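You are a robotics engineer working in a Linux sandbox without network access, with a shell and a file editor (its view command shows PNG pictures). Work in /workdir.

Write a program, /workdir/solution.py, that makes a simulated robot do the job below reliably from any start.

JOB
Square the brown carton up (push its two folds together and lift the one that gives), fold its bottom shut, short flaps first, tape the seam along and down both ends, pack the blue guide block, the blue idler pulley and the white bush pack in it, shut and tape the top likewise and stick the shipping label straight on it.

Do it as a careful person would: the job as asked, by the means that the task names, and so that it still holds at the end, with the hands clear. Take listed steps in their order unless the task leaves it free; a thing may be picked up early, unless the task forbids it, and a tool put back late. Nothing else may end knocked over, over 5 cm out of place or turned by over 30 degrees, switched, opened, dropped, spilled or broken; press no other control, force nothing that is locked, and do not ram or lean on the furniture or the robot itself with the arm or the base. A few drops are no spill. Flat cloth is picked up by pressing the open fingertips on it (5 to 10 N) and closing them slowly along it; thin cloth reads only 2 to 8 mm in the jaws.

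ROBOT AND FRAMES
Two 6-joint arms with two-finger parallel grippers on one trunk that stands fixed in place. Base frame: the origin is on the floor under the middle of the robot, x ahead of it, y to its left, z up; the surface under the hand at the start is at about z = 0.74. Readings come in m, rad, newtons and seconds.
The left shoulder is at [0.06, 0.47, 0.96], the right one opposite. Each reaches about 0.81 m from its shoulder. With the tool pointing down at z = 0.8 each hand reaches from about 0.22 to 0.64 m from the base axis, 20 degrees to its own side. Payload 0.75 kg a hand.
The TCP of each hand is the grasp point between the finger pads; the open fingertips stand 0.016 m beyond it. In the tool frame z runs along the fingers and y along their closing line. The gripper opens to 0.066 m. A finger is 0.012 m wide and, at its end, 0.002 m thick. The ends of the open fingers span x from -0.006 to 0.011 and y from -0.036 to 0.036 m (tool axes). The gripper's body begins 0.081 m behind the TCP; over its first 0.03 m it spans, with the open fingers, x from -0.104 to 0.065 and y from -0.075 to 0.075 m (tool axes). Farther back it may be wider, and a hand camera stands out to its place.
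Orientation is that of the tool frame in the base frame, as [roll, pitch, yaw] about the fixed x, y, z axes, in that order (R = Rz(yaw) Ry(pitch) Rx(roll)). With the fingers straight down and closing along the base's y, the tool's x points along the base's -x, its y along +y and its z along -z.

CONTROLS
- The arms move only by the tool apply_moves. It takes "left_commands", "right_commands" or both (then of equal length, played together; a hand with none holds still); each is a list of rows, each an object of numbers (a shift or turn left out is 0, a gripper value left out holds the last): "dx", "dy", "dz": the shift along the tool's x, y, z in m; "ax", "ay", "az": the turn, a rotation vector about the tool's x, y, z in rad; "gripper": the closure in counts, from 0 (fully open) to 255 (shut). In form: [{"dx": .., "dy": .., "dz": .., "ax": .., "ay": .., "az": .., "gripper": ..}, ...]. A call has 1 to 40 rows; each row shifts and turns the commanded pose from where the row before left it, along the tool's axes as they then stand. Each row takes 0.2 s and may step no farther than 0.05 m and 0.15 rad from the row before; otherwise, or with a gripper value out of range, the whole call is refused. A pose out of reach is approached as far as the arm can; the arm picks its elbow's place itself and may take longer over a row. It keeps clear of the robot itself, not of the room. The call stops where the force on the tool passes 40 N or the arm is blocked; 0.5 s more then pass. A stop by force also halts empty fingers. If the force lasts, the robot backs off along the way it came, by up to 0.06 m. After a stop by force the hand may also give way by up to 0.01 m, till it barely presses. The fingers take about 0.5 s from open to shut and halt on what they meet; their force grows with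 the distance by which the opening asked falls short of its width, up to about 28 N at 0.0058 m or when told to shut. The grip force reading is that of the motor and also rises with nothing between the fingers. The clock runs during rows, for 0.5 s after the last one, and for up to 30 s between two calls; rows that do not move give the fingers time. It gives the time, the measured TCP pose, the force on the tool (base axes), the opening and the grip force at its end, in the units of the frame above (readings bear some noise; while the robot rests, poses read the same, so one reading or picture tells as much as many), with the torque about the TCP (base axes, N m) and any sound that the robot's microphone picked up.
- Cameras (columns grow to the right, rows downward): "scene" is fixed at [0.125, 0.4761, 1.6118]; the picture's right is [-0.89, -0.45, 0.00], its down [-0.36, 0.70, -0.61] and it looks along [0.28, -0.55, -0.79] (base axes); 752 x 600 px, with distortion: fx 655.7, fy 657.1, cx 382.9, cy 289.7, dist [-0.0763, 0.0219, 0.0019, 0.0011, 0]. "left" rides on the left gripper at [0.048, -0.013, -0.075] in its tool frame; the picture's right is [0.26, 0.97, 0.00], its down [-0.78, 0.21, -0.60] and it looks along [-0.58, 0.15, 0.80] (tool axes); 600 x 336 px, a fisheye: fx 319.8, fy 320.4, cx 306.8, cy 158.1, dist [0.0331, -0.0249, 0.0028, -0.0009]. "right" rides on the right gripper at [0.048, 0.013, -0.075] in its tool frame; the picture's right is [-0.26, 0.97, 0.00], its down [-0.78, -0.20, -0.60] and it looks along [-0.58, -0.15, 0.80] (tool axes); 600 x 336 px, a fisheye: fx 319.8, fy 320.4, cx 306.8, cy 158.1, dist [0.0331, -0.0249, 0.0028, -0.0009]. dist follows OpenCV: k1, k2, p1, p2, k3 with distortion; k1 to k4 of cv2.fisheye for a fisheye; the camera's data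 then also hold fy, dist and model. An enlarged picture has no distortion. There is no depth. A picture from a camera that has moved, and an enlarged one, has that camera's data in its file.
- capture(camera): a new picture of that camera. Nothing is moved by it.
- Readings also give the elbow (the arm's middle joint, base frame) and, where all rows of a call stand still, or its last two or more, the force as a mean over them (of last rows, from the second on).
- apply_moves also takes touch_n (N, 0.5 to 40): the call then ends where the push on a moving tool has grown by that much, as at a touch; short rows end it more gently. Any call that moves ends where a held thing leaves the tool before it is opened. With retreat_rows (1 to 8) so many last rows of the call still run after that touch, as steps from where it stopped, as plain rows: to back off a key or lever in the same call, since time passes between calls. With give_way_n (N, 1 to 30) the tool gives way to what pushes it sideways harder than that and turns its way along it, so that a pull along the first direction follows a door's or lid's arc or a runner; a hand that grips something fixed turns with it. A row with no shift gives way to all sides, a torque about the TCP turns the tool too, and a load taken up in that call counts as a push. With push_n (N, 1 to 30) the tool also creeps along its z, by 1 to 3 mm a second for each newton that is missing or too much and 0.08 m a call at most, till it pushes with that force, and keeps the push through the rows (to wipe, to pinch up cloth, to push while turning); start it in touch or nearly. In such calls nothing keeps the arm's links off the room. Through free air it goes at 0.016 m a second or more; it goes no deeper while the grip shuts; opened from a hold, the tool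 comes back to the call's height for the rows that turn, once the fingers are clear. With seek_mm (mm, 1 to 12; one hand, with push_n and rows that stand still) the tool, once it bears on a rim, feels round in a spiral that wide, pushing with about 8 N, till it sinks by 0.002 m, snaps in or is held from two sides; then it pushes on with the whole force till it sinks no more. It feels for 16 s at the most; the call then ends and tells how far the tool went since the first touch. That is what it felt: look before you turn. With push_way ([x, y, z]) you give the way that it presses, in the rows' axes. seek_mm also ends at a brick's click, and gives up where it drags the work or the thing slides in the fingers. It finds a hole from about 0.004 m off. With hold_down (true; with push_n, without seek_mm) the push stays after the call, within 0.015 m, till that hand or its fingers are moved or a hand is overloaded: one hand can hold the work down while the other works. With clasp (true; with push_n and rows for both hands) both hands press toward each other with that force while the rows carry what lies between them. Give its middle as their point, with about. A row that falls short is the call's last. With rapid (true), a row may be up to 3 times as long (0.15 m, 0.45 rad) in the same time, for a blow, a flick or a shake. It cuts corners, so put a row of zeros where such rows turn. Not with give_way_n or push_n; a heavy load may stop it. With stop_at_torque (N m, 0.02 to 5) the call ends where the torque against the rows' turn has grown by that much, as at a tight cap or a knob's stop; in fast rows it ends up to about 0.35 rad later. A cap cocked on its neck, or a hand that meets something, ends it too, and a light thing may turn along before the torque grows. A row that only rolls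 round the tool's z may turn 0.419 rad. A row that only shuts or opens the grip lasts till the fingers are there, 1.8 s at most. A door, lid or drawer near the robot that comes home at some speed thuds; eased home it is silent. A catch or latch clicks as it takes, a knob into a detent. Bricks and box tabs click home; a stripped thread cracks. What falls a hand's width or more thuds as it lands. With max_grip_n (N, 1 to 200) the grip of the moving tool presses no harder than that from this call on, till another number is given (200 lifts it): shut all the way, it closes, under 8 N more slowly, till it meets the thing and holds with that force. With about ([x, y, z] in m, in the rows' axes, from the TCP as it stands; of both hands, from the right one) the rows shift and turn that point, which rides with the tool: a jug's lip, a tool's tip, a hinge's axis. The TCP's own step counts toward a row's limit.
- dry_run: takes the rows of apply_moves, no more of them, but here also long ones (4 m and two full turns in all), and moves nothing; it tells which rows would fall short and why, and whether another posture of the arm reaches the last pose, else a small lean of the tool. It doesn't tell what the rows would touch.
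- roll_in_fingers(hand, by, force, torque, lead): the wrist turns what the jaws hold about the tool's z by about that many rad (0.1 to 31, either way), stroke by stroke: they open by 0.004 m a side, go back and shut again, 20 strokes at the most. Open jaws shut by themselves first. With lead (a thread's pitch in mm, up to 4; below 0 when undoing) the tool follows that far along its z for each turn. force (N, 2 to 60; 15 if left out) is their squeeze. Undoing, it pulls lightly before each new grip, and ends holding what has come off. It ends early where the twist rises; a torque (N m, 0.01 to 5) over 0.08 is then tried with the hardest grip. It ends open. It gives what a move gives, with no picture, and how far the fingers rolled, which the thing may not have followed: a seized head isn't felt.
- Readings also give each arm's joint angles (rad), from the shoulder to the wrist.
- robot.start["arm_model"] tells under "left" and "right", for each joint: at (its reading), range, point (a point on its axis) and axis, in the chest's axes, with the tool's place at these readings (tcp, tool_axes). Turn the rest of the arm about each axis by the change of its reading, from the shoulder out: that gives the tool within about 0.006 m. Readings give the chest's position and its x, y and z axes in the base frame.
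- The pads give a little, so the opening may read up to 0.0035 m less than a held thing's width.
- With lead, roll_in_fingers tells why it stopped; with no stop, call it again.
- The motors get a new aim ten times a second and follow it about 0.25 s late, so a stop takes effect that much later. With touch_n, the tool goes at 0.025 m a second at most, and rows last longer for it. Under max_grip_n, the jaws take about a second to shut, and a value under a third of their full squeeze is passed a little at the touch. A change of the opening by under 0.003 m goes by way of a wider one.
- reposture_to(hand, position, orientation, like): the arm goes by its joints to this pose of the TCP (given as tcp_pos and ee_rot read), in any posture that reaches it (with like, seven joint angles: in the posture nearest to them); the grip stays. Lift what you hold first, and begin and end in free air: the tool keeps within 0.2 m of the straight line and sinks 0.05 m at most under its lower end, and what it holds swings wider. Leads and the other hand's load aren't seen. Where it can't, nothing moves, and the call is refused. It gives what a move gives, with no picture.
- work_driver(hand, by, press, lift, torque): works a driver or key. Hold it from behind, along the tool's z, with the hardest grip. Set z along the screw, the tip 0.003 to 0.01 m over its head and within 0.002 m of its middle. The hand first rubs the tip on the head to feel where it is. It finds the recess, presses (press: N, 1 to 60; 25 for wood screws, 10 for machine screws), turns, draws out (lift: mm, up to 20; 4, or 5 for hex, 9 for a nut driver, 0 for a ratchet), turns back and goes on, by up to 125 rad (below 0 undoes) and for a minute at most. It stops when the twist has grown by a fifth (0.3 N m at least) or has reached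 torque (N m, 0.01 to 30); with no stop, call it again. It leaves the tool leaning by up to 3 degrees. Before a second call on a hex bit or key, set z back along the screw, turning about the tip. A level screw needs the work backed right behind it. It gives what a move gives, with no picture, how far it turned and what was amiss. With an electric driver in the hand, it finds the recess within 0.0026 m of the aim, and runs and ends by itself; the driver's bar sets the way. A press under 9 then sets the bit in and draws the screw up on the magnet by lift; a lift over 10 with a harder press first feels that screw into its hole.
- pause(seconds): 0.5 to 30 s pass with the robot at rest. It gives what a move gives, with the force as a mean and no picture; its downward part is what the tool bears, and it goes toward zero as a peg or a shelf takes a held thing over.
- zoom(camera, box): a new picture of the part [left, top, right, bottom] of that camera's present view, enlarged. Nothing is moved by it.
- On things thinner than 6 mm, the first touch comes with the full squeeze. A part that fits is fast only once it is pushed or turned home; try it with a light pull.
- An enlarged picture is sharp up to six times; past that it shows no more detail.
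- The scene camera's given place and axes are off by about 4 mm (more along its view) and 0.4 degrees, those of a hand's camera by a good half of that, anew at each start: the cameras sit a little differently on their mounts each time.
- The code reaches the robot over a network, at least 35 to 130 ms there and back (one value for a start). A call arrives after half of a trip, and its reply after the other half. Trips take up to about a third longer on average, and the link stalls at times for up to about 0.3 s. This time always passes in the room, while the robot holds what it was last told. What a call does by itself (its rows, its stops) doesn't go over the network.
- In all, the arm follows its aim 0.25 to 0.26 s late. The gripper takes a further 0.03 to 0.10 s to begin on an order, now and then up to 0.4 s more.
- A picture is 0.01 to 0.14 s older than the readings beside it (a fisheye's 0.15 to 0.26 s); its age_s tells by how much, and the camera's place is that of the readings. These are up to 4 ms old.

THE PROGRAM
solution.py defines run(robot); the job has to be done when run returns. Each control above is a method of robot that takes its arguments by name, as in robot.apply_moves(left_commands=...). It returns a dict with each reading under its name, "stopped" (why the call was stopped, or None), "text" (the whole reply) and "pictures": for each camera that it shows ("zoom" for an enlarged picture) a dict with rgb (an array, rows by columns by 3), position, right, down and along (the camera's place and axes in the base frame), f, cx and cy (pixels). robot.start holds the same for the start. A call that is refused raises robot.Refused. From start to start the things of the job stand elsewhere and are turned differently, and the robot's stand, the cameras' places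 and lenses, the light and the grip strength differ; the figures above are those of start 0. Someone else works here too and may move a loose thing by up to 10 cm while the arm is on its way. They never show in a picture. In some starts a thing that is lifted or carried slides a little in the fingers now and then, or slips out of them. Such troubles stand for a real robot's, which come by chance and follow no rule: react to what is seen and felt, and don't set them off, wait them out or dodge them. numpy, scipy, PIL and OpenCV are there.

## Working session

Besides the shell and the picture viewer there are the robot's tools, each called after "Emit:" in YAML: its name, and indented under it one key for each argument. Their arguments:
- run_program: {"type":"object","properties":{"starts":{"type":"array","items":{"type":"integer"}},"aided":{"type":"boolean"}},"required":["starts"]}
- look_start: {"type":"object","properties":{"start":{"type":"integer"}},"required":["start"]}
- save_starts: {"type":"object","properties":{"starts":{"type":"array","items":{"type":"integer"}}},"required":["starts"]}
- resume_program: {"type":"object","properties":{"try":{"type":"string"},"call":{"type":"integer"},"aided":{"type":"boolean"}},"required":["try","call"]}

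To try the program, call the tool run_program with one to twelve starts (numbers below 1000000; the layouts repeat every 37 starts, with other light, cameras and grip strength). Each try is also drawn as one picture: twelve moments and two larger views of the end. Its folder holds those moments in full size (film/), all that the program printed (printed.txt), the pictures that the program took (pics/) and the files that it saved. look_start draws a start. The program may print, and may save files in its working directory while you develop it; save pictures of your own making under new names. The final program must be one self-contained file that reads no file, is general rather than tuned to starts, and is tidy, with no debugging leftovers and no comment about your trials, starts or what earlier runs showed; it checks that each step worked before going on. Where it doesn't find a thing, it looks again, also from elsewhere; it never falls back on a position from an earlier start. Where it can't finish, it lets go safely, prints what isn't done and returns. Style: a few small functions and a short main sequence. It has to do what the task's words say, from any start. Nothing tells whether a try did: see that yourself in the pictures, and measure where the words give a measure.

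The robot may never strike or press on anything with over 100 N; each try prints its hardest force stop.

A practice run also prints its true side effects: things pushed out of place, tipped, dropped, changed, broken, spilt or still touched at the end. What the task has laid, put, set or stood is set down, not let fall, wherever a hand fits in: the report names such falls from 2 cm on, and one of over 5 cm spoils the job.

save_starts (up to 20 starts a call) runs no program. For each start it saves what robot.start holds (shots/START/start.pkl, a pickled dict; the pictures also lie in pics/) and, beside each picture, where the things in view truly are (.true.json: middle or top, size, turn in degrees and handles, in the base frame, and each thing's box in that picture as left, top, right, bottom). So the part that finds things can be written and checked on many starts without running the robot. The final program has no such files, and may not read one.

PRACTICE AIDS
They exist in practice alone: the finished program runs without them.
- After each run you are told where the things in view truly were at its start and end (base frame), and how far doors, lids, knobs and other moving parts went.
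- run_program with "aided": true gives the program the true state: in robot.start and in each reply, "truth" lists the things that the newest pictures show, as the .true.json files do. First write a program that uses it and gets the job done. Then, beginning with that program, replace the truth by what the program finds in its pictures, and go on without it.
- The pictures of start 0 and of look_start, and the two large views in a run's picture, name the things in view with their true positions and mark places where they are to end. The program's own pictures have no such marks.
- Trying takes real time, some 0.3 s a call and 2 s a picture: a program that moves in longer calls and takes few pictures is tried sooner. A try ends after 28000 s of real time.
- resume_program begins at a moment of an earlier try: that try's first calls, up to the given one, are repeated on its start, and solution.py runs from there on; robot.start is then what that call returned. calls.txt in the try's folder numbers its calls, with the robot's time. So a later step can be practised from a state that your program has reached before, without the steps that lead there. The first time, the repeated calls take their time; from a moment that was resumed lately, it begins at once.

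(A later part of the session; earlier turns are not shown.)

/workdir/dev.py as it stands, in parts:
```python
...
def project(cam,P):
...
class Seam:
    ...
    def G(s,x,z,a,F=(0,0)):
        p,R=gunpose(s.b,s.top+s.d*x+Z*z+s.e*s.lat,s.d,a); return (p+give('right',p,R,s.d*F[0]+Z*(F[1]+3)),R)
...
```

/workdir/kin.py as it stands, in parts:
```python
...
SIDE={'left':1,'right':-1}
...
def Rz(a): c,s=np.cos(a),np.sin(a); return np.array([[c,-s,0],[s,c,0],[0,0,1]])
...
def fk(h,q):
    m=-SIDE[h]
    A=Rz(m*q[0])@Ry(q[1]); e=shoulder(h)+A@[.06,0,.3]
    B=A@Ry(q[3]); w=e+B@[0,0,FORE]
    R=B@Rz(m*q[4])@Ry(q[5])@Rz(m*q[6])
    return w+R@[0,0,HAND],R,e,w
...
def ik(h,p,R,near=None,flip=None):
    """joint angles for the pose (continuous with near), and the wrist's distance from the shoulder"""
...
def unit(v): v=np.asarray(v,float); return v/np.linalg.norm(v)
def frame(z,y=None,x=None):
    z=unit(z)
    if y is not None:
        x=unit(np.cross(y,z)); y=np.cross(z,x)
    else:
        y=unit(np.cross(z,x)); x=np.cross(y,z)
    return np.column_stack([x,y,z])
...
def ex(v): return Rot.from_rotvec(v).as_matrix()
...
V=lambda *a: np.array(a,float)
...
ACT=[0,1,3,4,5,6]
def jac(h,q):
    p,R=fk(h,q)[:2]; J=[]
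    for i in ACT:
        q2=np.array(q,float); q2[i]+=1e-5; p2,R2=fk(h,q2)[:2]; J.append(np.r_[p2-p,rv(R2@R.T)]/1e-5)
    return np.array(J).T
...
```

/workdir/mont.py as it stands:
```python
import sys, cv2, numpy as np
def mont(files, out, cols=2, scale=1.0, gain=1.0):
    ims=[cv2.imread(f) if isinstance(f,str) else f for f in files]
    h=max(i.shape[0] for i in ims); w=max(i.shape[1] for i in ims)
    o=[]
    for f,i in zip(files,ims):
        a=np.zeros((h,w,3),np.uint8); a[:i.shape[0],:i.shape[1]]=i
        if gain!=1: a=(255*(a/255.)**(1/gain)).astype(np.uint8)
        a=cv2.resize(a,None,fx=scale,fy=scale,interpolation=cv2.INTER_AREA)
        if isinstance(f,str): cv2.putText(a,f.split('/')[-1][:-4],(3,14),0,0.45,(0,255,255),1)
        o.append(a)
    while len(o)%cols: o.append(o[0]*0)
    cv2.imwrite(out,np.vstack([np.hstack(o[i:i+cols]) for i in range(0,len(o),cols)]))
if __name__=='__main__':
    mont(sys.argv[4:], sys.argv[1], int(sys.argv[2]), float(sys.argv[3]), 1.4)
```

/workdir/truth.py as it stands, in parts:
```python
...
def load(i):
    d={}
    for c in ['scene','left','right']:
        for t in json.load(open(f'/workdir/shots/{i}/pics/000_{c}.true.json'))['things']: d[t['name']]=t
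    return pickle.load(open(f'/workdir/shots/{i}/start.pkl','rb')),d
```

Emit:
run_program:
  starts: [0,6,37,7]
  aided: true

```text
start 0: the program ran to its end; ended at 136 s after 58 calls; force stops 2, the hardest at 40 N; side effects: none; picture: runs/050_start0/film.png
truly, at the start (base frame, m): brown carton middle [0.42, -0.065, 0.742], turned -90.0 degrees; blue guide block middle [0.428, 0.128, 0.754], turned 54.0 degrees; brown carton inside top [0.375, -0.065, 0.828], turned -90.0 degrees; blue idler pulley middle [0.288, 0.258, 0.753], turned -99.0 degrees; white bush pack middle [0.464, 0.295, 0.755], turned 99.0 degrees; shipping label middle [0.535, 0.17, 0.815], turned -90.0 degrees; brown carton front bottom flap middle [0.326, -0.065, 0.742], turned to 0.0 degrees (shut 90.0, open 0.0); brown carton left bottom flap middle [0.33, -0.03, 0.749], turned to 0.0 degrees (shut 90.0, open 0.0); brown carton back bottom flap middle [0.326, -0.235, 0.752], turned to 0.0 degrees (shut 90.0, open 0.0); label feeder middle [0.561, 0.17, 0.777], turned -90.0 degrees; brown carton left wall middle [0.42, -0.03, 0.749], turned to 2.0 degrees (shut 90.0, open 0.0); brown carton back wall middle [0.42, -0.235, 0.752], turned to 178.0 degrees (shut 90.0, open 0.0); brown carton front top flap middle [0.514, -0.065, 0.742], turned to 0.0 degrees (shut 90.0, open 0.0); brown carton left top flap middle [0.51, -0.03, 0.749], turned to 0.0 degrees (shut 90.0, open 0.0); brown carton back top flap middle [0.514, -0.235, 0.752], turned to 0.0 degrees (shut 90.0, open 0.0); red tape gun middle [0.434, -0.486, 0.769], turned 10.0 degrees
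truly, at the end (base frame, m): brown carton middle [0.42, -0.065, 0.742], turned -90.0 degrees; blue guide block middle [0.428, 0.128, 0.754], turned 54.0 degrees; brown carton inside top [0.375, -0.065, 0.828], turned -90.0 degrees; blue idler pulley middle [0.288, 0.258, 0.753], turned -99.0 degrees; white bush pack middle [0.464, 0.295, 0.755], turned 99.0 degrees; shipping label middle [0.535, 0.17, 0.815], turned -90.0 degrees
truly, parts that move: brown carton front bottom flap turns from 90 (shut) to 0 (open) degrees: 0 at the start, 0 to 0 on the way, 0 at the end; brown carton left bottom flap turns from 90 (shut) to 0 (open) degrees: 0 at the start, 0 to 0 on the way, 0 at the end; brown carton back bottom flap turns from 90 (shut) to 0 (open) degrees: 0 at the start, 0 to 0 on the way, 0 at the end; brown carton left wall turns from 90 (shut) to 0 (open) degrees: 2 at the start, 2 to 2 on the way, 2 at the end; brown carton back wall turns from 90 (shut) to 0 (open) degrees: 178 at the start, 178 to 178 on the way, 178 at the end; brown carton front top flap turns from 90 (shut) to 0 (open) degrees: 0 at the start, 0 to 0 on the way, 0 at the end; brown carton left top flap turns from 90 (shut) to 0 (open) degrees: 0 at the start, 0 to 0 on the way, 0 at the end; brown carton back top flap turns from 90 (shut) to 0 (open) degrees: 0 at the start, 0 to 0 on the way, 0 at the end
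  ! call 1 stopped in row 31 (right hand): the force on the tool passed its limit at 40 N (the readings are from after the stop); the commanded pose is now the measured one {}
  ! call 58 stopped in row 23 (right hand): the force on the tool passed its limit at 40 N (the readings are from after the stop); the commanded pose is now the measured one {}

start 6: the program ran to its end; ended at 127 s after 56 calls; force stops 0; side effects: none; picture: runs/050_start6/film.png
truly, at the start (base frame, m): brown carton middle [0.47, -0.165, 0.742], turned -90.0 degrees; blue guide block middle [0.43, 0.058, 0.754], turned 64.0 degrees; brown carton inside top [0.425, -0.165, 0.828], turned -90.0 degrees; blue idler pulley middle [0.343, 0.202, 0.753], turned 3.0 degrees; white bush pack middle [0.459, 0.184, 0.755], turned -126.0 degrees; shipping label middle [0.585, 0.07, 0.815], turned -90.0 degrees; brown carton left bottom flap middle [0.38, -0.13, 0.749], turned to 0.0 degrees (shut 90.0, open 0.0); brown carton front bottom flap middle [0.376, -0.165, 0.742], turned to 0.0 degrees (shut 90.0, open 0.0); brown carton left wall middle [0.47, -0.13, 0.749], turned to 2.0 degrees (shut 90.0, open 0.0); brown carton back bottom flap middle [0.376, -0.335, 0.752], turned to 0.0 degrees (shut 90.0, open 0.0); label feeder middle [0.611, 0.07, 0.777], turned -90.0 degrees; brown carton right bottom flap middle [0.38, -0.37, 0.745], turned to -0.0 degrees (shut 90.0, open 0.0); brown carton back wall middle [0.47, -0.335, 0.752], turned to 178.0 degrees (shut 90.0, open 0.0); brown carton left top flap middle [0.56, -0.13, 0.749], turned to 0.0 degrees (shut 90.0, open 0.0); brown carton front top flap middle [0.564, -0.165, 0.742], turned to 0.0 degrees (shut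 90.0, open 0.0); brown carton right wall middle [0.47, -0.37, 0.745], turned to 2.0 degrees (shut 90.0, open 0.0)
truly, at the end (base frame, m): brown carton middle [0.47, -0.165, 0.742], turned -90.0 degrees; blue guide block middle [0.43, 0.058, 0.754], turned 64.0 degrees; brown carton inside top [0.425, -0.165, 0.828], turned -90.0 degrees; blue idler pulley middle [0.343, 0.202, 0.753], turned 3.0 degrees; white bush pack middle [0.459, 0.184, 0.755], turned -126.0 degrees; shipping label middle [0.585, 0.07, 0.815], turned -90.0 degrees
truly, parts that move: brown carton left bottom flap turns from 90 (shut) to 0 (open) degrees: 0 at the start, 0 to 0 on the way, 0 at the end; brown carton front bottom flap turns from 90 (shut) to 0 (open) degrees: 0 at the start, 0 to 0 on the way, 0 at the end; brown carton left wall turns from 90 (shut) to 0 (open) degrees: 2 at the start, 2 to 2 on the way, 2 at the end; brown carton back bottom flap turns from 90 (shut) to 0 (open) degrees: 0 at the start, 0 to 0 on the way, 0 at the end; brown carton right bottom flap turns from 90 (shut) to 0 (open) degrees: -0 at the start, -0 to -0 on the way, -0 at the end; brown carton back wall turns from 90 (shut) to 0 (open) degrees: 178 at the start, 178 to 178 on the way, 178 at the end; brown carton left top flap turns from 90 (shut) to 0 (open) degrees: 0 at the start, 0 to 0 on the way, 0 at the end; brown carton front top flap turns from 90 (shut) to 0 (open) degrees: 0 at the start, 0 to 0 on the way, 0 at the end

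start 37: the program ran to its end; ended at 137 s after 58 calls; force stops 2, the hardest at 40 N; side effects: none; picture: runs/050_start37/film.png
truly, at the start (base frame, m): brown carton middle [0.42, -0.065, 0.742], turned -90.0 degrees; blue guide block middle [0.428, 0.128, 0.754], turned 54.0 degrees; brown carton inside top [0.375, -0.065, 0.828], turned -90.0 degrees; blue idler pulley middle [0.288, 0.258, 0.753], turned -99.0 degrees; white bush pack middle [0.464, 0.295, 0.755], turned 99.0 degrees; shipping label middle [0.535, 0.17, 0.815], turned -90.0 degrees; brown carton front bottom flap middle [0.326, -0.065, 0.742], turned to 0.0 degrees (shut 90.0, open 0.0); brown carton left bottom flap middle [0.33, -0.03, 0.749], turned to 0.0 degrees (shut 90.0, open 0.0); label feeder middle [0.561, 0.17, 0.777], turned -90.0 degrees; brown carton back bottom flap middle [0.326, -0.235, 0.752], turned to 0.0 degrees (shut 90.0, open 0.0); brown carton left wall middle [0.42, -0.03, 0.749], turned to 2.0 degrees (shut 90.0, open 0.0); brown carton back wall middle [0.42, -0.235, 0.752], turned to 178.0 degrees (shut 90.0, open 0.0); brown carton left top flap middle [0.51, -0.03, 0.749], turned to 0.0 degrees (shut 90.0, open 0.0); brown carton front top flap middle [0.514, -0.065, 0.742], turned to 0.0 degrees (shut 90.0, open 0.0); brown carton back top flap middle [0.514, -0.235, 0.752], turned to 0.0 degrees (shut 90.0, open 0.0)
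truly, at the end (base frame, m): brown carton middle [0.42, -0.065, 0.742], turned -90.0 degrees; blue guide block middle [0.428, 0.128, 0.754], turned 54.0 degrees; brown carton inside top [0.375, -0.065, 0.828], turned -90.0 degrees; blue idler pulley middle [0.288, 0.258, 0.753], turned -99.0 degrees; white bush pack middle [0.464, 0.295, 0.755], turned 99.0 degrees; shipping label middle [0.535, 0.17, 0.815], turned -90.0 degrees
truly, parts that move: brown carton front bottom flap turns from 90 (shut) to 0 (open) degrees: 0 at the start, 0 to 0 on the way, 0 at the end; brown carton left bottom flap turns from 90 (shut) to 0 (open) degrees: 0 at the start, 0 to 0 on the way, 0 at the end; brown carton back bottom flap turns from 90 (shut) to 0 (open) degrees: 0 at the start, 0 to 0 on the way, 0 at the end; brown carton left wall turns from 90 (shut) to 0 (open) degrees: 2 at the start, 2 to 2 on the way, 2 at the end; brown carton back wall turns from 90 (shut) to 0 (open) degrees: 178 at the start, 178 to 178 on the way, 178 at the end; brown carton left top flap turns from 90 (shut) to 0 (open) degrees: 0 at the start, 0 to 0 on the way, 0 at the end; brown carton front top flap turns from 90 (shut) to 0 (open) degrees: 0 at the start, 0 to 0 on the way, 0 at the end; brown carton back top flap turns from 90 (shut) to 0 (open) degrees: 0 at the start, 0 to 0 on the way, 0 at the end
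  ! call 1 stopped in row 32 (right hand): the force on the tool passed its limit at 40 N (the readings are from after the stop); the commanded pose is now the measured one {}
  ! call 58 stopped in row 23 (right hand): the force on the tool passed its limit at 40 N (the readings are from after the stop); the commanded pose is now the measured one {}

start 7: the program ran to its end; ended at 130 s after 58 calls; force stops 0; side effects: none; picture: runs/050_start7/film.png
truly, at the start (base frame, m): brown carton middle [0.512, -0.151, 0.742], turned -94.0 degrees; blue guide block middle [0.336, 0.079, 0.754], turned 101.0 degrees; brown carton inside top [0.468, -0.148, 0.828], turned -94.0 degrees; blue idler pulley middle [0.432, 0.199, 0.753], turned 135.0 degrees; white bush pack middle [0.479, 0.063, 0.755], turned 103.0 degrees; shipping label middle [0.585, 0.12, 0.815], turned -90.0 degrees; brown carton front bottom flap middle [0.419, -0.145, 0.742], turned to 0.0 degrees (shut 90.0, open 0.0); brown carton left bottom flap middle [0.425, -0.11, 0.749], turned to 0.0 degrees (shut 90.0, open 0.0); brown carton back bottom flap middle [0.408, -0.314, 0.752], turned to 0.0 degrees (shut 90.0, open 0.0); brown carton left wall middle [0.514, -0.116, 0.749], turned to 2.0 degrees (shut 90.0, open 0.0); brown carton back wall middle [0.501, -0.32, 0.752], turned to 178.0 degrees (shut 90.0, open 0.0); brown carton left top flap middle [0.604, -0.121, 0.749], turned to 0.0 degrees (shut 90.0, open 0.0); brown carton front top flap middle [0.606, -0.157, 0.742], turned to 0.0 degrees (shut 90.0, open 0.0); brown carton back top flap middle [0.595, -0.326, 0.752], turned to 0.0 degrees (shut 90.0, open 0.0); label feeder middle [0.611, 0.12, 0.777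], turned -90.0 degrees; red tape gun middle [0.484, -0.536, 0.769], turned 10.0 degrees
truly, at the end (base frame, m): brown carton middle [0.512, -0.151, 0.742], turned -94.0 degrees; blue guide block middle [0.336, 0.079, 0.754], turned 101.0 degrees; brown carton inside top [0.468, -0.148, 0.828], turned -94.0 degrees; blue idler pulley middle [0.432, 0.199, 0.753], turned 135.0 degrees; white bush pack middle [0.479, 0.063, 0.755], turned 103.0 degrees; shipping label middle [0.585, 0.12, 0.815], turned -90.0 degrees
truly, parts that move: brown carton front bottom flap turns from 90 (shut) to 0 (open) degrees: 0 at the start, 0 to 0 on the way, 0 at the end; brown carton left bottom flap turns from 90 (shut) to 0 (open) degrees: 0 at the start, 0 to 0 on the way, 0 at the end; brown carton back bottom flap turns from 90 (shut) to 0 (open) degrees: 0 at the start, 0 to 0 on the way, 0 at the end; brown carton left wall turns from 90 (shut) to 0 (open) degrees: 2 at the start, 2 to 2 on the way, 2 at the end; brown carton back wall turns from 90 (shut) to 0 (open) degrees: 178 at the start, 178 to 178 on the way, 178 at the end; brown carton left top flap turns from 90 (shut) to 0 (open) degrees: 0 at the start, 0 to 0 on the way, 0 at the end; brown carton front top flap turns from 90 (shut) to 0 (open) degrees: 0 at the start, 0 to 0 on the way, 0 at the end; brown carton back top flap turns from 90 (shut) to 0 (open) degrees: 0 at the start, 0 to 0 on the way, 0 at the end
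```

```bash
cd /workdir && cat > tmp/herr.py <<'E'
import sys; sys.path.insert(0,'/workdir')
from dev import *
from scipy.optimize import least_squares
import itertools
C8=np.array(list(itertools.product((-.5,.5),repeat=3)))
def moved(cam,x,about):
    R=ex(x[3:]); c=dict(cam); c['position']=about+R@(cam['position']-about)+x[:3]
    for k in ('right','down','along'): c[k]=R@cam[k]
    return c
def res(cam,T,W,H):
    o=[]
    for k in ('blue guide block','shipping label','white bush pack','brown carton','label feeder','blue idler pulley','red tape gun','leaflet'):
        if k in T and T[k].get('box'):
            t=T[k]; u=project(cam,C8*t['size']@Rz(t['yaw']*D).T+t['centre']); b=t['box']
            if isinstance(b,dict): b=list(b.values())[0]
            b=np.array(b); ok=np.r_[b[:2]>1,b[2]<W-2,b[3]<H-2]
            if ok.all(): o+=list((np.r_[u.min(0),u.max(0)]-b))
    return np.array(o)
if __name__=='__main__':
  for s in (0,37,6,7):
    for f in sorted(glob.glob(f'runs/050_start{s}/my/*.pkl')):
        d=pickle.load(open(f,'rb')); n=f.split('_')[-1][:-4]; W,H=(600,336) if n in SIDE else (752,600)
        if s==0 and n=='scene': print(d['T']['blue guide block'],d['meas']['right'][0],d['meas']['right'][3])
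        ab=d['meas'][n][0] if n in SIDE else V(.42,.1,.76)
        if len(res(d['cam'],d['T'],W,H))<12: continue
        r=least_squares(lambda x:np.r_[res(moved(d['cam'],x,ab),d['T'],W,H),x[:3]*20,x[3:]*(2 if n in SIDE else 50)],np.zeros(6),x_scale=[.01]*3+[.03]*3,loss='soft_l1')
        print(s,f.split('/')[-1][:-4],ab.round(2),(r.x[:3]*1000).round(),(r.x[3:]/D).round(1),len(r.fun)-6,r.fun.std().round(1))
E
python3 tmp/herr.py | head -30
```

```text
{'name': 'blue guide block', 'centre': [0.428, 0.128, 0.754], 'size': [0.052, 0.104, 0.028], 'yaw': 54.0, 'tilt': 0, 'foot_top_z': [0.74, 0.768]} [ 0.139 -0.746  1.024] [-4.1 11.8 -1.9]
```

```bash
cd /workdir && ls runs/050_start0/pics | head -8; cat runs/050_start0/pics/$(ls runs/050_start0/pics | grep json | sed -n 8p) | head -c 700; echo; python3 mont.py tmp/a.png 4 0.7 $(ls runs/050_start6/my/*left.png | head -8) $(ls runs/050_start6/my/*right.png | head -4)
```

```text
000_left.json
000_left.png
000_right.json
000_right.png
000_scene.json
000_scene.png
003_scene.json
003_scene.png
{"position": [0.125, 0.4761, 1.6118], "right": [-0.8917, -0.4526, 0.0], "down": [-0.357, 0.7033, -0.6148], "along": [0.2783, -0.5482, -0.7887], "f": 1819.3, "cx": 408.3, "cy": 216.6, "age_s": 0.039}
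```

View /workdir/tmp/a.png

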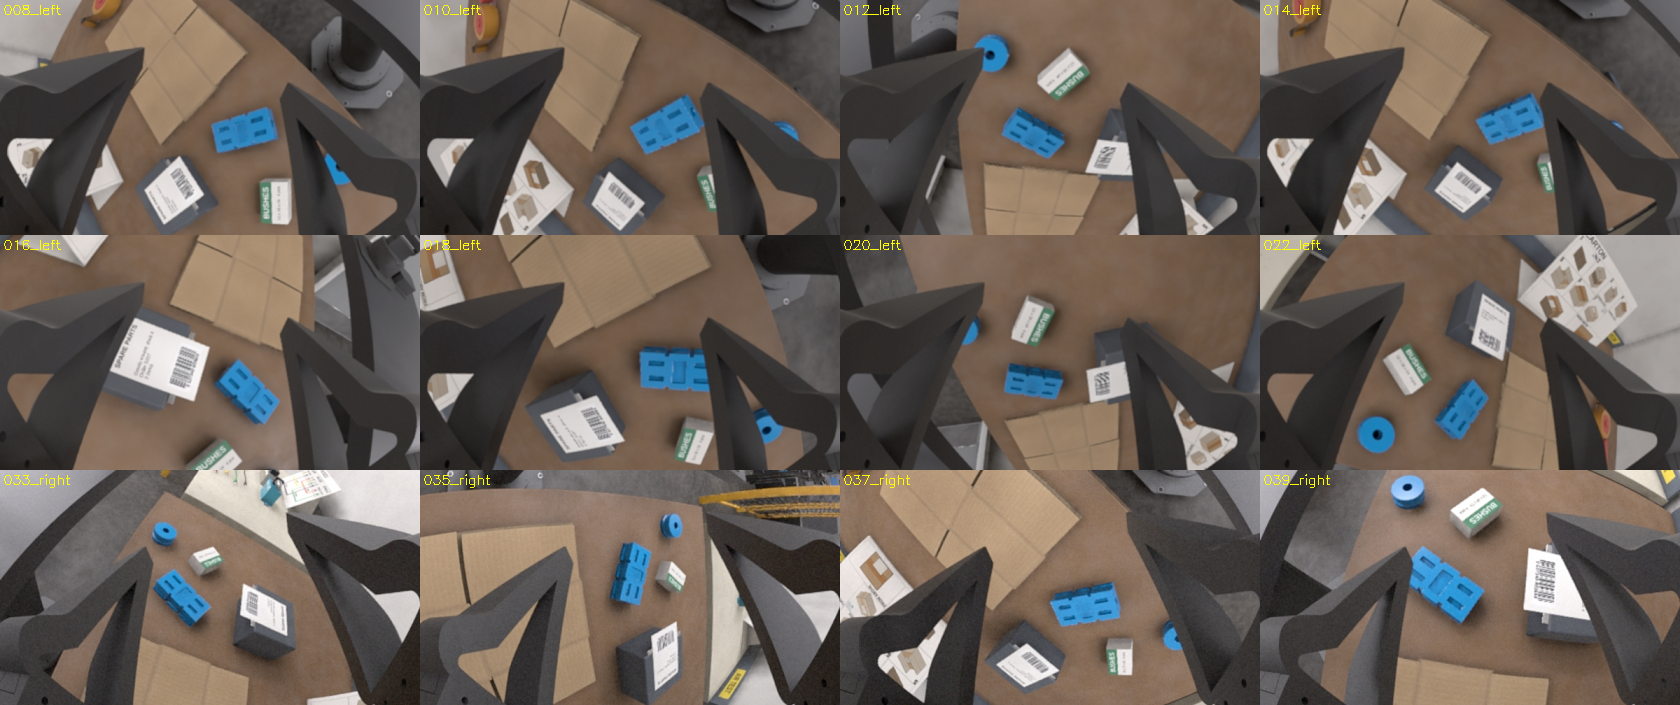

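```bash
cd /workdir; cat > tmp/herr.py <<'E'
import sys; sys.path.insert(0,'/workdir')
from dev import *
from scipy.optimize import least_squares
from scipy.ndimage import map_coordinates as mc
from mont import mont
import itertools
C8=np.array(list(itertools.product((-.5,.5),repeat=3)))
def moved(cam,x,about):
    R=ex(x[3:]); c=dict(cam); c['position']=about+R@(cam['position']-about)+x[:3]
    for k in ('right','down','along'): c[k]=R@cam[k]
    return c
def solids(T):
    o=[]
    for k,col in (('blue guide block',0),('shipping label',1),('white bush pack',2)):
        t=T[k]; o.append((C8*t['size']@Rz(t['yaw']*D).T+t['centre'],col))
    a=np.arange(24)*np.pi/12; o.append((np.vstack([np.c_[.027*np.cos(a),.027*np.sin(a),a*0+z] for z in (-.013,.013)])+T['blue idler pulley']['centre'],0))
    t=T['brown carton']; o.append(((C8*(.40,.271,.008)+(.085,0,.004))@Rz(t['yaw']*D).T+t['centre'],3))
    return o
def sil(P,C,step=.006):
    F=frame(P.mean(0)-C,x=V(.3,.5,.8)); q=(P-C)@F; h=cv2.convexHull((q[:,:2]/q[:,2:]).astype('f4'),returnPoints=False)[:,0]; o=[]
    for a,b in zip(P[h],P[np.roll(h,-1)]):
        n=int(np.linalg.norm(b-a)/step)+1; o+=[(a+(b-a)*(i+.5)/n,unit(b-a)) for i in range(n)]
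    return np.array(o)
def fit(im,cam,T,ab,wr):
    I=np.log(cv2.GaussianBlur(im.astype('f4'),(0,0),1)+8); b,g,r=I.transpose(2,0,1)
    Fs=[np.clip((b-r-.15)/.4,0,1),np.clip((b-np.percentile(b,99.5)+.6)/.5,0,1),np.clip((g-r+.25)/.2,0,1)*(g>4.4),np.clip((g-np.median(g[r-b>.3]))/.3+.5,0,1)*(r-b>.25)]
    dark=cv2.dilate(((abs(r-b)<.15)&(g<4.6)).astype('u1'),np.ones((5,5))).astype('f4')
    S=[(sil(P,cam['position'],.006 if c<3 else .02),c) for P,c in solids(T)]
    E=np.vstack([s for s,c in S]); K=np.concatenate([[c]*len(s) for s,c in S])
    def un(x):
        c=moved(cam,x,ab); u=project(c,E[:,0]); t=project(c,E[:,0]+E[:,1]*.001)-u; t/=np.linalg.norm(t,axis=1)[:,None]; return u,np.c_[t[:,1],-t[:,0]]
    Fs=np.array(Fs); Fb=np.array([cv2.GaussianBlur(f,(0,0),3) for f in Fs])
    at=lambda F,u:mc(F,[K+0*u[...,0],u[...,1],u[...,0]],order=1,mode='nearest')
    u,n=un(np.zeros(6)); G=np.array(list(itertools.product(range(-40,41,3),repeat=2)))[:,None]
    sh=G[np.argmax((at(Fb,u+G-4*n)-at(Fb,u+G+4*n)).sum(1))]
    x=least_squares(lambda x:np.r_[(un(x)[0]-u-sh).ravel()*.1,x[:3]*300,x[3:]*wr],np.zeros(6)).x
    for rad in (14,8,4,3):
        u,n=un(x); s=np.arange(-rad,rad+.1,.25)[:,None,None]; c=at(Fs,u+(s-1.5)*n)-at(Fs,u+(s+1.5)*n); tg=u+s[c.argmax(0),0]*n
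        ok=(c.max(0)>.25)&((mc(dark,(tg+3*n).T[::-1],order=0,cval=1)<.5)|(K==1))
        r=least_squares(lambda x:np.r_[((un(x)[0]-tg)*n).sum(1)[ok],x[:3]*50,x[3:]*wr],x,loss='cauchy',x_scale=.01); x=r.x
    for p in un(x)[0]: cv2.circle(im,tuple(p.round().astype(int).tolist()),1,(0,0,255),-1)
    return x,ok.sum(),np.median(abs(r.fun))
out=[];ims=[]
for s in (0,37,6,7):
    st=pickle.load(open(f'runs/050_start{s}/state.pkl','rb')); T=st[max(st)]['T']
    for f in sorted(glob.glob(f'runs/050_start{s}/my/*.pkl')):
        d=pickle.load(open(f,'rb')); n=f.split('_')[-1][:-4]
        if n=='zoom': continue
        ab=d['meas'][n][0] if n in SIDE else V(.42,0,.76); im=cv2.imread(f[:-3]+'png')
        x,k,e=fit(im,d['cam'],T,ab,2 if n in SIDE else 100); ims.append(im)
        if n in SIDE: out.append((s,n,d['meas'][n],x,k,e))
        if s in (0,37) or n=='scene': print(s,n[0],ab.round(2),(x[:3]*1000).round(),(x[3:]/D).round(1),(d['meas'][n][1].T@x[3:]/D).round(1) if n in SIDE else '',k,e.round(1))
pickle.dump(out,open('tmp/herr.pkl','wb'))
mont(ims[1:25:2],'tmp/a.png',4,.7)
E
python3 tmp/herr.py
```

```text
0 s [0.42 0.   0.76] [ 5.  3. -9.] [ 1.3 -0.1  0.2]  194 0.5
0 l [0.3  0.28 1.03] [-5. -1.  3.] [ 2.1 -1.3  0.2] [-1.2 -1.8  1.1] 156 0.2
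0 l [0.41 0.28 1.  ] [-2. -2.  6.] [ 0.6 -0.8 -2. ] [-1.4  0.5  1.7] 119 0.3
0 l [0.28 0.02 0.99] [-6. -9.  7.] [ 0.1 -0.5 -1.3] [-0.1 -0.5  1.3] 119 0.4
0 l [0.25 0.23 1.02] [-3. -1.  5.] [ 0.3 -1.4 -1.2] [-1.  -0.8  1.3] 114 0.3
0 l [0.43 0.3  0.97] [-4.  2.  1.] [ 0.5 -2.1  0. ] [-1.1 -1.5  1.1] 132 0.3
0 l [0.49 0.3  1.  ] [ 2. -1.  6.] [ 0.6 -0.8 -2.3] [-1.   0.6  2.2] 110 0.3
0 l [0.35 0.33 1.03] [-5. -3.  5.] [ 1.2 -0.5 -2.1] [-1.2 -0.1  2.1] 132 0.3
0 l [0.34 0.16 1.02] [-5.  5.  2.] [ 1.1 -1.9 -0.2] [ 0.6 -0.7  2. ] 130 0.3
0 l [0.43 0.35 0.98] [1. 1. 8.] [ 0.9 -1.2 -2.3] [-1.1  0.7  2.4] 126 0.3
0 l [0.33 0.24 1.05] [-4. -1.  2.] [ 2.  -1.5  0.2] [-0.6 -2.   1.5] 147 0.3
0 l [0.43 0.22 0.99] [-3. -0.  2.] [ 0.5 -1.9 -0.2] [-0.7 -1.6  1. ] 119 0.3
0 l [0.47 0.24 0.96] [ 3. -0.  5.] [-0.1 -0.4 -2.3] [-1.3  0.2  1.9] 87 0.3
0 r [ 0.22 -0.1   1.05] [ -9.  -2. -12.] [-3.9 -3.1  4.4] [ 5.2  1.2 -4. ] 149 0.3
0 r [ 0.44 -0.03  0.95] [-17.   5. -18.] [-4.  -2.5  4.3] [ 6.1 -1.3 -1.2] 59 0.4
0 r [ 0.37 -0.11  0.95] [ -8.   2. -16.] [-4.1 -1.6  4.6] [ 5.3  3.4 -0.7] 139 0.3
0 r [ 0.4  -0.28  0.95] [-3.  5. -9.] [-5.2 -0.4  4. ] [-0.5  6.  -2.7] 181 0.2
0 r [ 0.29 -0.15  0.98] [ -4.  -3. -11.] [-4.5 -2.1  4.6] [ 4.6  4.2 -2.8] 147 0.3
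0 r [ 0.44 -0.07  0.96] [-13.   8. -18.] [-4.7 -2.1  3.8] [ 6.4 -0.7  0.4] 117 0.3
0 r [ 0.34 -0.33  0.96] [-4. -1. -8.] [-5.   0.3  4.4] [-0.5  6.2 -2.6] 156 0.3
0 r [0.31 0.07 1.02] [-11.  18.  12.] [-2.8 -5.2  2.8] [ 0.4  3.9 -5.3] 108 0.3
0 r [0.35 0.12 1.01] [-5. 11.  7.] [-2.9 -5.   2.5] [-1.3  2.  -5.9] 143 0.3
0 r [ 0.37 -0.24  0.99] [ 0. -1. -2.] [-5.4 -1.8  3. ] [ 1.2  5.5 -3.1] 161 0.3
0 r [ 0.25 -0.18  1.04] [ 6. -2. -9.] [-3.9 -3.8  2.4] [ 4.9  2.4 -2.3] 161 0.3
0 r [ 0.27 -0.23  1.01] [ -1.  -2. -11.] [-5.  -1.9  3.6] [ 4.   4.6 -2.2] 165 0.3
37 s [0.42 0.   0.76] [-4.  7. -2.] [1.2 0.4 0.4]  173 0.5
37 l [0.3  0.28 1.03] [-3. -3. -4.] [ 2.3 -1.4  0.5] [-1.2 -2.1  1.1] 154 0.3
37 l [0.41 0.28 1.  ] [-2. -5. -1.] [-0.1 -0.9 -2. ] [-1.7  0.   1.4] 128 0.3
37 l [0.28 0.02 0.99] [-3. -0.  5.] [-1.  -0.9 -1.5] [ 1.1 -0.5  1.6] 116 0.4
37 l [0.24 0.23 1.02] [ 2. -0. -1.] [-0.2 -1.7 -1.3] [-0.6 -1.3  1.6] 124 0.3
37 l [0.43 0.3  0.98] [-2. -1. -5.] [ 0.6 -2.1  0.3] [-1.  -1.7  1. ] 133 0.3
37 l [0.49 0.3  1.  ] [-1. -5.  0.] [ 0.1 -1.3 -2. ] [-1.5  0.7  1.6] 93 0.2
37 l [0.35 0.33 1.04] [-2. -8.  0.] [ 1.1 -0.1 -2.2] [-1.1 -0.6  2.1] 138 0.2
37 l [0.34 0.16 1.02] [-3.  7. -6.] [ 0.9 -1.8 -0.2] [ 0.6 -0.6  1.9] 131 0.3
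37 l [0.43 0.36 0.98] [ 2. -5.  3.] [ 0.7 -1.1 -2.2] [-1.1  0.5  2.2] 129 0.3
37 l [0.33 0.24 1.05] [-2. -2. -5.] [ 2.2 -1.6  0.6] [-0.5 -2.4  1.4] 144 0.3
37 l [0.43 0.22 0.99] [-1. -1. -3.] [ 0.8 -1.7 -0.1] [-0.8 -1.6  0.7] 113 0.3
37 l [0.47 0.24 0.96] [ 2. -3. -2.] [-0.8 -0.4 -2.2] [-1.6 -0.4  1.8] 98 0.3
37 r [ 0.22 -0.09  1.05] [ -6.  -3. -14.] [-3.7 -2.9  4.6] [ 5.1  1.6 -3.9] 141 0.3
37 r [ 0.44 -0.03  0.95] [-18.   6. -18.] [-4.4 -2.5  4.1] [ 6.2 -1.7 -1. ] 81 0.3
37 r [ 0.37 -0.11  0.95] [-10.  -1. -16.] [-4.5 -1.6  4.3] [ 5.5  3.2 -0.5] 132 0.3
37 r [ 0.4  -0.28  0.96] [ -1.   3. -10.] [-5.3 -0.3  4. ] [-0.6  6.1 -2.7] 146 0.3
37 r [ 0.29 -0.15  0.98] [ -3.  -6. -13.] [-4.4 -2.   4.7] [ 4.4  4.2 -2.8] 148 0.2
37 r [ 0.44 -0.07  0.96] [-14.   7. -19.] [-4.8 -2.   3.7] [ 6.3 -0.7  0.5] 119 0.3
37 r [ 0.34 -0.33  0.96] [ -2.  -5. -11.] [-4.9  0.2  4.7] [-0.6  6.2 -2.8] 153 0.4
37 r [0.31 0.08 1.02] [-8. 16. 13.] [-2.7 -4.7  2.8] [ 0.6  3.5 -5. ] 108 0.3
37 r [0.35 0.12 1.01] [-4. 11.  6.] [-2.8 -4.9  2.4] [-1.2  2.  -5.7] 140 0.2
37 r [ 0.37 -0.24  0.99] [ 2. -2. -7.] [-5.2 -1.9  3.2] [ 1.2  5.4 -3.3] 151 0.3
37 r [ 0.25 -0.18  1.04] [  8.  -5. -11.] [-3.7 -3.7  2.4] [ 4.8  2.2 -2.4] 158 0.4
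37 r [ 0.27 -0.23  1.01] [ -0.  -3. -17.] [-4.7 -2.1  3.6] [ 4.   4.2 -2.4] 159 0.3
6 s [0.42 0.   0.76] [  7.  -1. -14.] [ 0.6 -0.6  0.2]  164 0.3
7 s [0.42 0.   0.76] [ 1.  3. -3.] [ 0.6  0.5 -0. ]  200 0.5
```

```bash
cd /workdir && cat > tmp/herr2.py <<'E'
import sys; sys.path.insert(0,'/workdir')
from dev import *
out=pickle.load(open('tmp/herr.pkl','rb'))
def grav(h,q):
    def U(q):
        p,R,e,w=fk(h,q); return .8*(e[2]+.96)/2+.74*(e[2]+w[2])/2+.65*(w+R[:,2]*.09)[2]
    return np.array([(U(q+np.eye(7)[i]*1e-5)-U(q))/1e-5*9.81 for i in ACT])
W=np.r_[1,1,1,.2,.2,.2]
for h in SIDE:
  for ss in ((0,),(37,),(6,),(7,),(0,37,6,7)):
   for mode in ((0,) if len(ss)==1 else (0,1,2,3)):
    A=[];y=[]
    for s,n,m,x,k,e in out:
        if n==h and s in ss and k>70:
            q=ik(h,m[0],m[1],m[2])[0]; J=jac(h,q); M=[J]
            if mode&1: M.append(J*grav(h,q))
            if mode&2: M.append(np.vstack([m[1],np.zeros((3,3))])); M.append(np.eye(6)[:,:3])
            A.append(np.hstack(M)*W[:,None]); y.append(x*W)
    A=np.vstack(A); y=np.concatenate(y); c=np.linalg.solve(A.T@A+1e-3*np.eye(A.shape[1]),A.T@y); r=(y-A@c).reshape(-1,6)/W
    print(h,ss,mode,(c*1000).round().astype(int),'res',(r[:,:3].std(0)*1000).round(1),(r[:,3:].std(0)/D).round(1))
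E
python3 tmp/herr2.py
```

```text
left (0,) 0 [  8 -19  11 -13 -15 -18] res [2.2 3.1 1.8] [0.3 0.3 0.4]
left (37,) 0 [ 10 -11  16 -12 -30 -17] res [1.3 2.2 2. ] [0.5 0.3 0.3]
left (6,) 0 [ 12  20 -18 -39  13 -44] res [2.6 1.7 2. ] [0.5 0.3 0.3]
left (7,) 0 [ 22  22 -24 -61  17  40] res [3.6 2.3 2.7] [0.3 0.5 0.3]
left (0, 37, 6, 7) 0 [ 15   5  -5 -33  -2  -9] res [3.8 3.6 4.1] [1.5 1.1 1.4]
left (0, 37, 6, 7) 1 [ 15   5 -39 -34  -2  -8   0   0 -11   1 -15   0] res [4.1 3.6 3.9] [1.5 1.1 1.3]
left (0, 37, 6, 7) 2 [  7   7   2 -34  -8 -15  -1   1   3  -2  -2   7] res [3.4 3.6 4. ] [1.5 1.1 1.3]
left (0, 37, 6, 7) 3 [  7   8 -45 -34  -9 -14   0   0 -16 -11 -19   0  -1   1   4  -3  -3   7] res [3.5 3.5 3.8] [1.4 1.1 1.3]
right (0,) 0 [ 31  20 -19 -87  16  -5] res [2.6 3.  2.3] [0.4 0.2 0.2]
right (37,) 0 [ 27  19 -14 -89  12  -8] res [2.2 2.9 3.7] [0.3 0.3 0.3]
right (6,) 0 [-18  -3  -2  48   1  31] res [2.1 1.4 2.3] [0.5 0.3 0.2]
right (7,) 0 [  8   6   4   1 -12  35] res [2.2 2.3 2.8] [0.5 0.6 0.3]
right (0, 37, 6, 7) 0 [ 14   5  -4 -35  -3  18] res [5.6 4.5 8.6] [2.8 2.2 2.9]
right (0, 37, 6, 7) 1 [ 14  25  46 -40  -4  16   0   3  17  34  -1   0] res [5.6 4.5 7.9] [2.8 2.2 2.9]
right (0, 37, 6, 7) 2 [ 15  -3   9 -35  -5  17   4   1  -3   4   4  -3] res [5.8 4.8 8.1] [2.8 2.2 2.9]
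right (0, 37, 6, 7) 3 [ 15  33  43 -40  -6  15   0   3  16  31   1   0   1   1  -1   1   0   1] res [5.4 4.7 7.9] [2.8 2.2 2.9]
```

```bash
cd /workdir; cat >> tmp/herr2.py <<'E'
print()
keys=[(s,h) for s in (0,37,6,7) for h in SIDE]
for mode in (0,1,2,3):
    A=[];y=[]
    for s,h,m,x,k,e in out:
        if k<=70: continue
        q=ik(h,m[0],m[1],m[2])[0]; J=jac(h,q); M=np.zeros((6,8*12+12)); i=keys.index((s,h))*12; g=grav(h,q)
        M[:,i:i+6]=J*.04; M[:3,i+6:i+9]=m[1]*.0025; M[3:,i+9:i+12]=m[1]*.004
        g[5]=J[3:,5]@np.cross(m[1][:,0],-Z)*.1
        if mode&1: M[:,96:102]=J*g*.02
        if mode&2: M[:,102:]=J*np.tanh(g/.02)*.02
        A.append(M*W[:,None]/.002); y.append(x*W/.002)
    A=np.vstack(A); y=np.concatenate(y); H=np.linalg.inv(A.T@A+np.eye(A.shape[1])); c=H@A.T@y; r=(y-A@c).reshape(-1,6)/W*.002
    print(mode,(c[96:]*20).round(1),(np.diag(H)[96:]**.5*20).round(1),'res',(r[:,:3].std(0)*1000).round(1),(r[:,3:].std(0)/D).round(2))
    if mode==0: print((c[:96].reshape(8,12)*np.repeat([40,2.5,4],[6,3,3])).round())
E
python3 tmp/herr2.py | tail -13
```

```text
0 [0. 0. 0. 0. 0. 0. 0. 0. 0. 0. 0. 0.] [20. 20. 20. 20. 20. 20. 20. 20. 20. 20. 20. 20.] res [1.6 2.2 2.2] [0.62 0.39 0.28]
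[[ 11.  -6.   9. -13. -23. -18.   5.  -1.  -4.  -0.  -1.   0.]
 [ 30.  13. -15. -94.  16.  -3.  -3.   1.   2.  -1.  -1.  -0.]
 [  9. -13.  16. -10. -27. -18.  -1.   1.   0.  -1.  -2.   0.]
 [ 25.   9.  -9. -93.  13.  -6.  -2.  -0.   4.  -1.  -0.  -0.]
 [ 13.  14. -17. -41.  15. -43.  -2.  -0.   2.   0.  -1.   0.]
 [-18.  -0.  -4.  51.   3.  29.   0.  -1.  -1.   3.  -5.   0.]
 [ 21.  11. -20. -61.  19.  40.  -2.   0.   5.  -3.  -3.  -0.]
 [  5.  -2.   5.  -2.  -7.  36.  -1.   0.   4.  -3.  -3.   0.]]
1 [  0.    1.3   2.3  -0.  -12.8 -21.8   0.    0.    0.    0.    0.    0. ] [20.   0.3  2.4  3.6  5.5 16.9 20.  20.  20.  20.  20.  20. ] res [1.6 2.2 2.1] [0.59 0.38 0.28]
2 [ 0.   0.   0.   0.   0.   0.   0.  -2.1  3.   0.9 -1.7 -2.8] [20.  20.  20.  20.  20.  20.  20.  11.6 11.6  1.2  1.   1.6] res [1.6 2.2 2.2] [0.61 0.39 0.28]
3 [  0.    1.3   2.   -6.8 -11.9 -12.8   0.   -7.5   0.1   2.5  -0.1  -1.4] [20.   0.3  2.7  5.8  8.4 19.3 20.  11.7 12.7  1.8  1.5  1.8] res [1.6 2.2 2.1] [0.59 0.38 0.28]
```

```bash
cd /workdir && cat > tmp/col.py <<'E'
import sys; sys.path.insert(0,'/workdir')
from dev import *
R={}
for i in range(12):
    f=f'runs/048_start{i}/my/002_scene'; d=pickle.load(open(f+'.pkl','rb')); T=d['T']; im=np.log(cv2.medianBlur(cv2.imread(f+'.png')[:,:,::-1].copy(),3)+4.)
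    def at(k,*o):
        if k not in T: return np.nan*Z
        u=project(d['cam'],V(*T[k]['centre'])+Rz(T[k]['yaw']*D)@V(*o)).astype(int)
        if not(3<u[0]<748 and 3<u[1]<596): return np.nan*Z
        c=np.median(im[u[1]-2:u[1]+3,u[0]-2:u[0]+3].reshape(-1,3),0); return V(c[1],c[0]-c[1],c[2]-c[1])
    t=np.nanmedian([at('label feeder',x,y,-.037) for x,y in ((-.13,0),(-.13,.1),(0,.16),(.1,.1),(-.17,-.03))],0)
    R.setdefault('table',[]).append(t)
    for n,a in dict(carton=('brown carton',-.06,.02,.008),block=('blue guide block',0,0,.014),label=('shipping label',0,.045,0),handle=('red tape gun',-.08,-.018,.015),roll=('red tape gun',.072,.009,.024),feeder=('label feeder',0,.045,.037)).items(): R.setdefault(n,[]).append(at(*a)-t)
for k,v in R.items(): print(k); print(np.array(v).T.round(2))
E
python3 tmp/col.py; python3 mont.py tmp/a.png 3 0.8 runs/028_start14/my/*zoom.png $(ls runs/036_start14/my/*scene.png) $(ls runs/044_start14/my/*zoom.png | head -1) $(ls runs/047_start14/my/*zoom.png | tail -1)
```

```text
table
[[nan nan nan nan nan nan nan nan nan nan nan nan]
 [nan nan nan nan nan nan nan nan nan nan nan nan]
 [nan nan nan nan nan nan nan nan nan nan nan nan]]
carton
[[nan nan nan nan nan nan nan nan nan nan nan nan]
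 [nan nan nan nan nan nan nan nan nan nan nan nan]
 [nan nan nan nan nan nan nan nan nan nan nan nan]]
block
[[nan nan nan nan nan nan nan nan nan nan nan nan]
 [nan nan nan nan nan nan nan nan nan nan nan nan]
 [nan nan nan nan nan nan nan nan nan nan nan nan]]
label
[[nan nan nan nan nan nan nan nan nan nan nan nan]
 [nan nan nan nan nan nan nan nan nan nan nan nan]
 [nan nan nan nan nan nan nan nan nan nan nan nan]]
handle
[[nan nan nan nan nan nan nan nan nan nan nan nan]
 [nan nan nan nan nan nan nan nan nan nan nan nan]
 [nan nan nan nan nan nan nan nan nan nan nan nan]]
roll
[[nan nan nan nan nan nan nan nan nan nan nan nan]
 [nan nan nan nan nan nan nan nan nan nan nan nan]
 [nan nan nan nan nan nan nan nan nan nan nan nan]]
feeder
[[nan nan nan nan nan nan nan nan nan nan nan nan]
 [nan nan nan nan nan nan nan nan nan nan nan nan]
 [nan nan nan nan nan nan nan nan nan nan nan nan]]/workdir/tmp/col.py:11: RuntimeWarning: All-NaN slice encountered
  t=np.nanmedian([at('label feeder',x,y,-.037) for x,y in ((-.13,0),(-.13,.1),(0,.16),(.1,.1),(-.17,-.03))],0)
```

View /workdir/tmp/a.png

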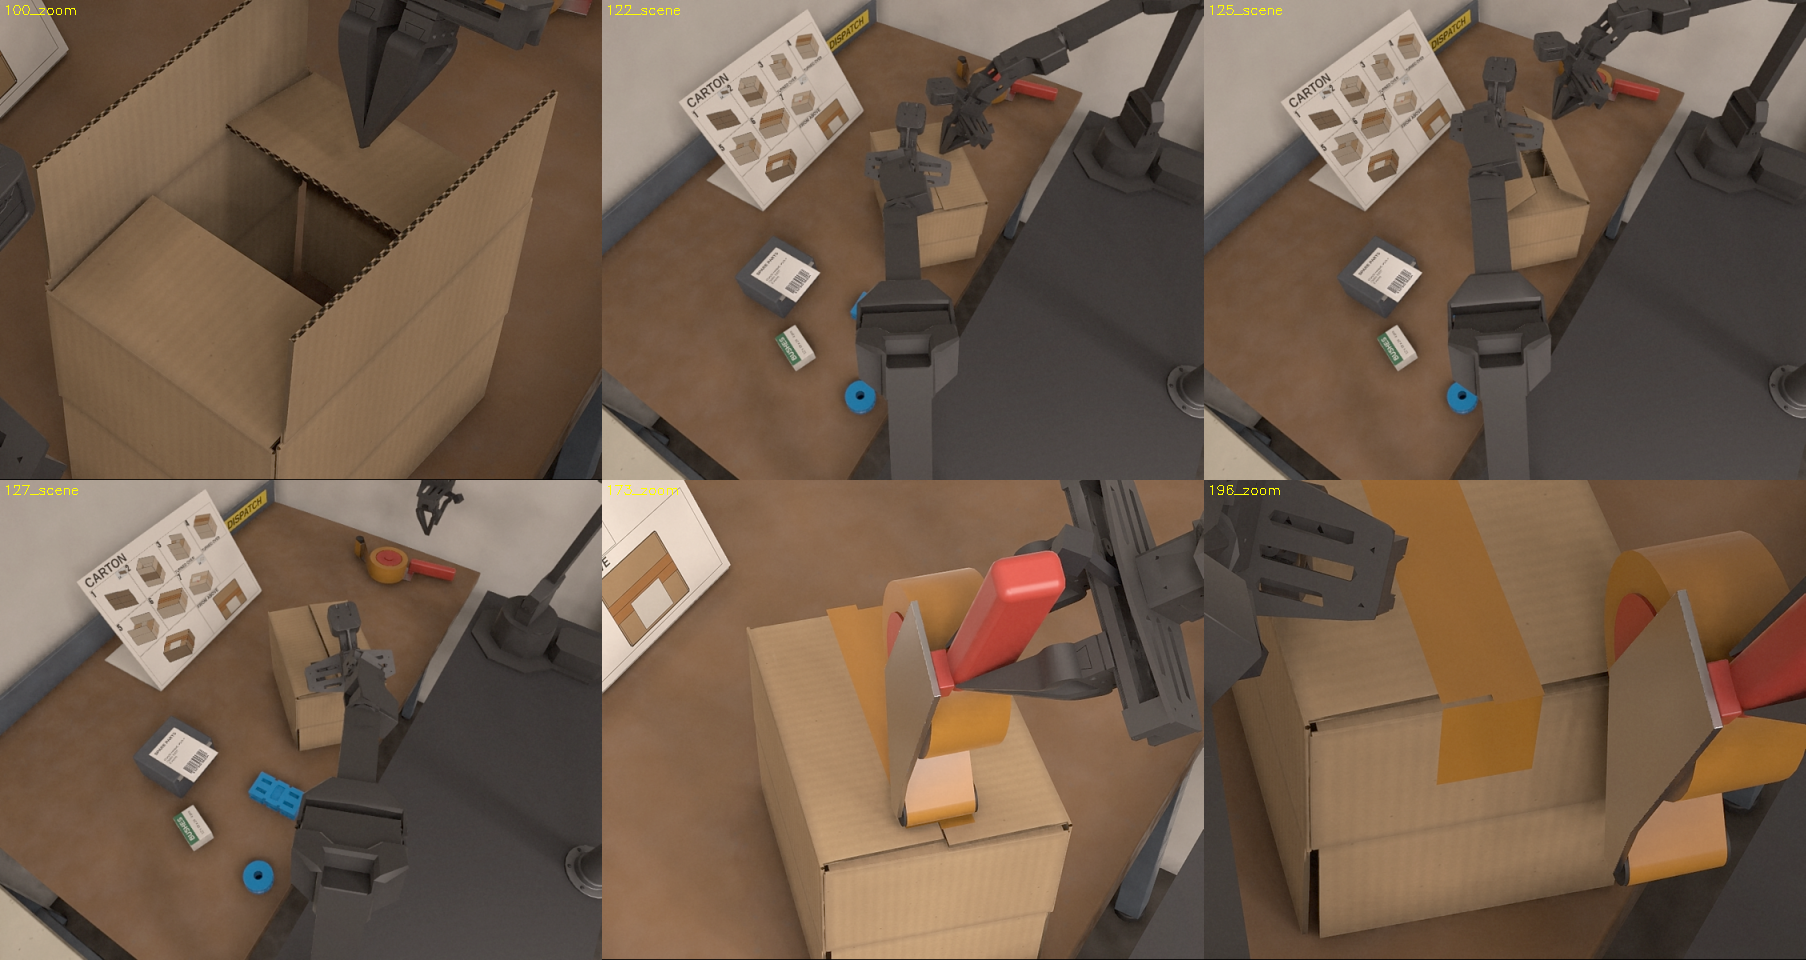

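```bash
cd /workdir && python3 - <<'E'
import pickle
d=pickle.load(open('runs/048_start0/my/002_scene.pkl','rb')); print(d['T'].keys()); print(d['cam'])
st=pickle.load(open('runs/048_start0/state.pkl','rb')); print(st[2]['T'].keys())
E
sed -i 's/^    def at(k,\*o):/    def at(k,*o):\n        np_=0/' tmp/col.py; python3 - <<'E'
import sys; sys.path.insert(0,'/workdir')
from dev import *
d=pickle.load(open('runs/048_start0/my/002_scene.pkl','rb')); print(D, project(d['cam'],V(.5,.17,.74)))
E
```

```text
dict_keys(['inside', 'red tape gun', 'brown carton', 'white bush pack', 'blue guide block', 'blue idler pulley', 'shipping label'])
{'position': array([0.125 , 0.4761, 1.6118]), 'right': array([-0.8917, -0.4526,  0.    ]), 'down': array([-0.357 ,  0.7033, -0.6148]), 'along': array([ 0.2783, -0.5482, -0.7887]), 'f': 655.7, 'cx': 382.9, 'cy': 289.7, 'fy': 657.1, 'dist': array([-0.0763,  0.0219,  0.0019,  0.0011,  0.    ]), 'model': 'radial', 'age_s': 0.042}
dict_keys(['brown carton', 'blue guide block', 'inside', 'blue idler pulley', 'white bush pack', 'shipping label', 'front bottom flap', 'left bottom flap', 'back bottom flap', 'label feeder', 'left wall', 'back wall', 'front top flap', 'left top flap', 'back top flap', 'red tape gun'])
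0.017453292519943295 [249.91 416.99]
```

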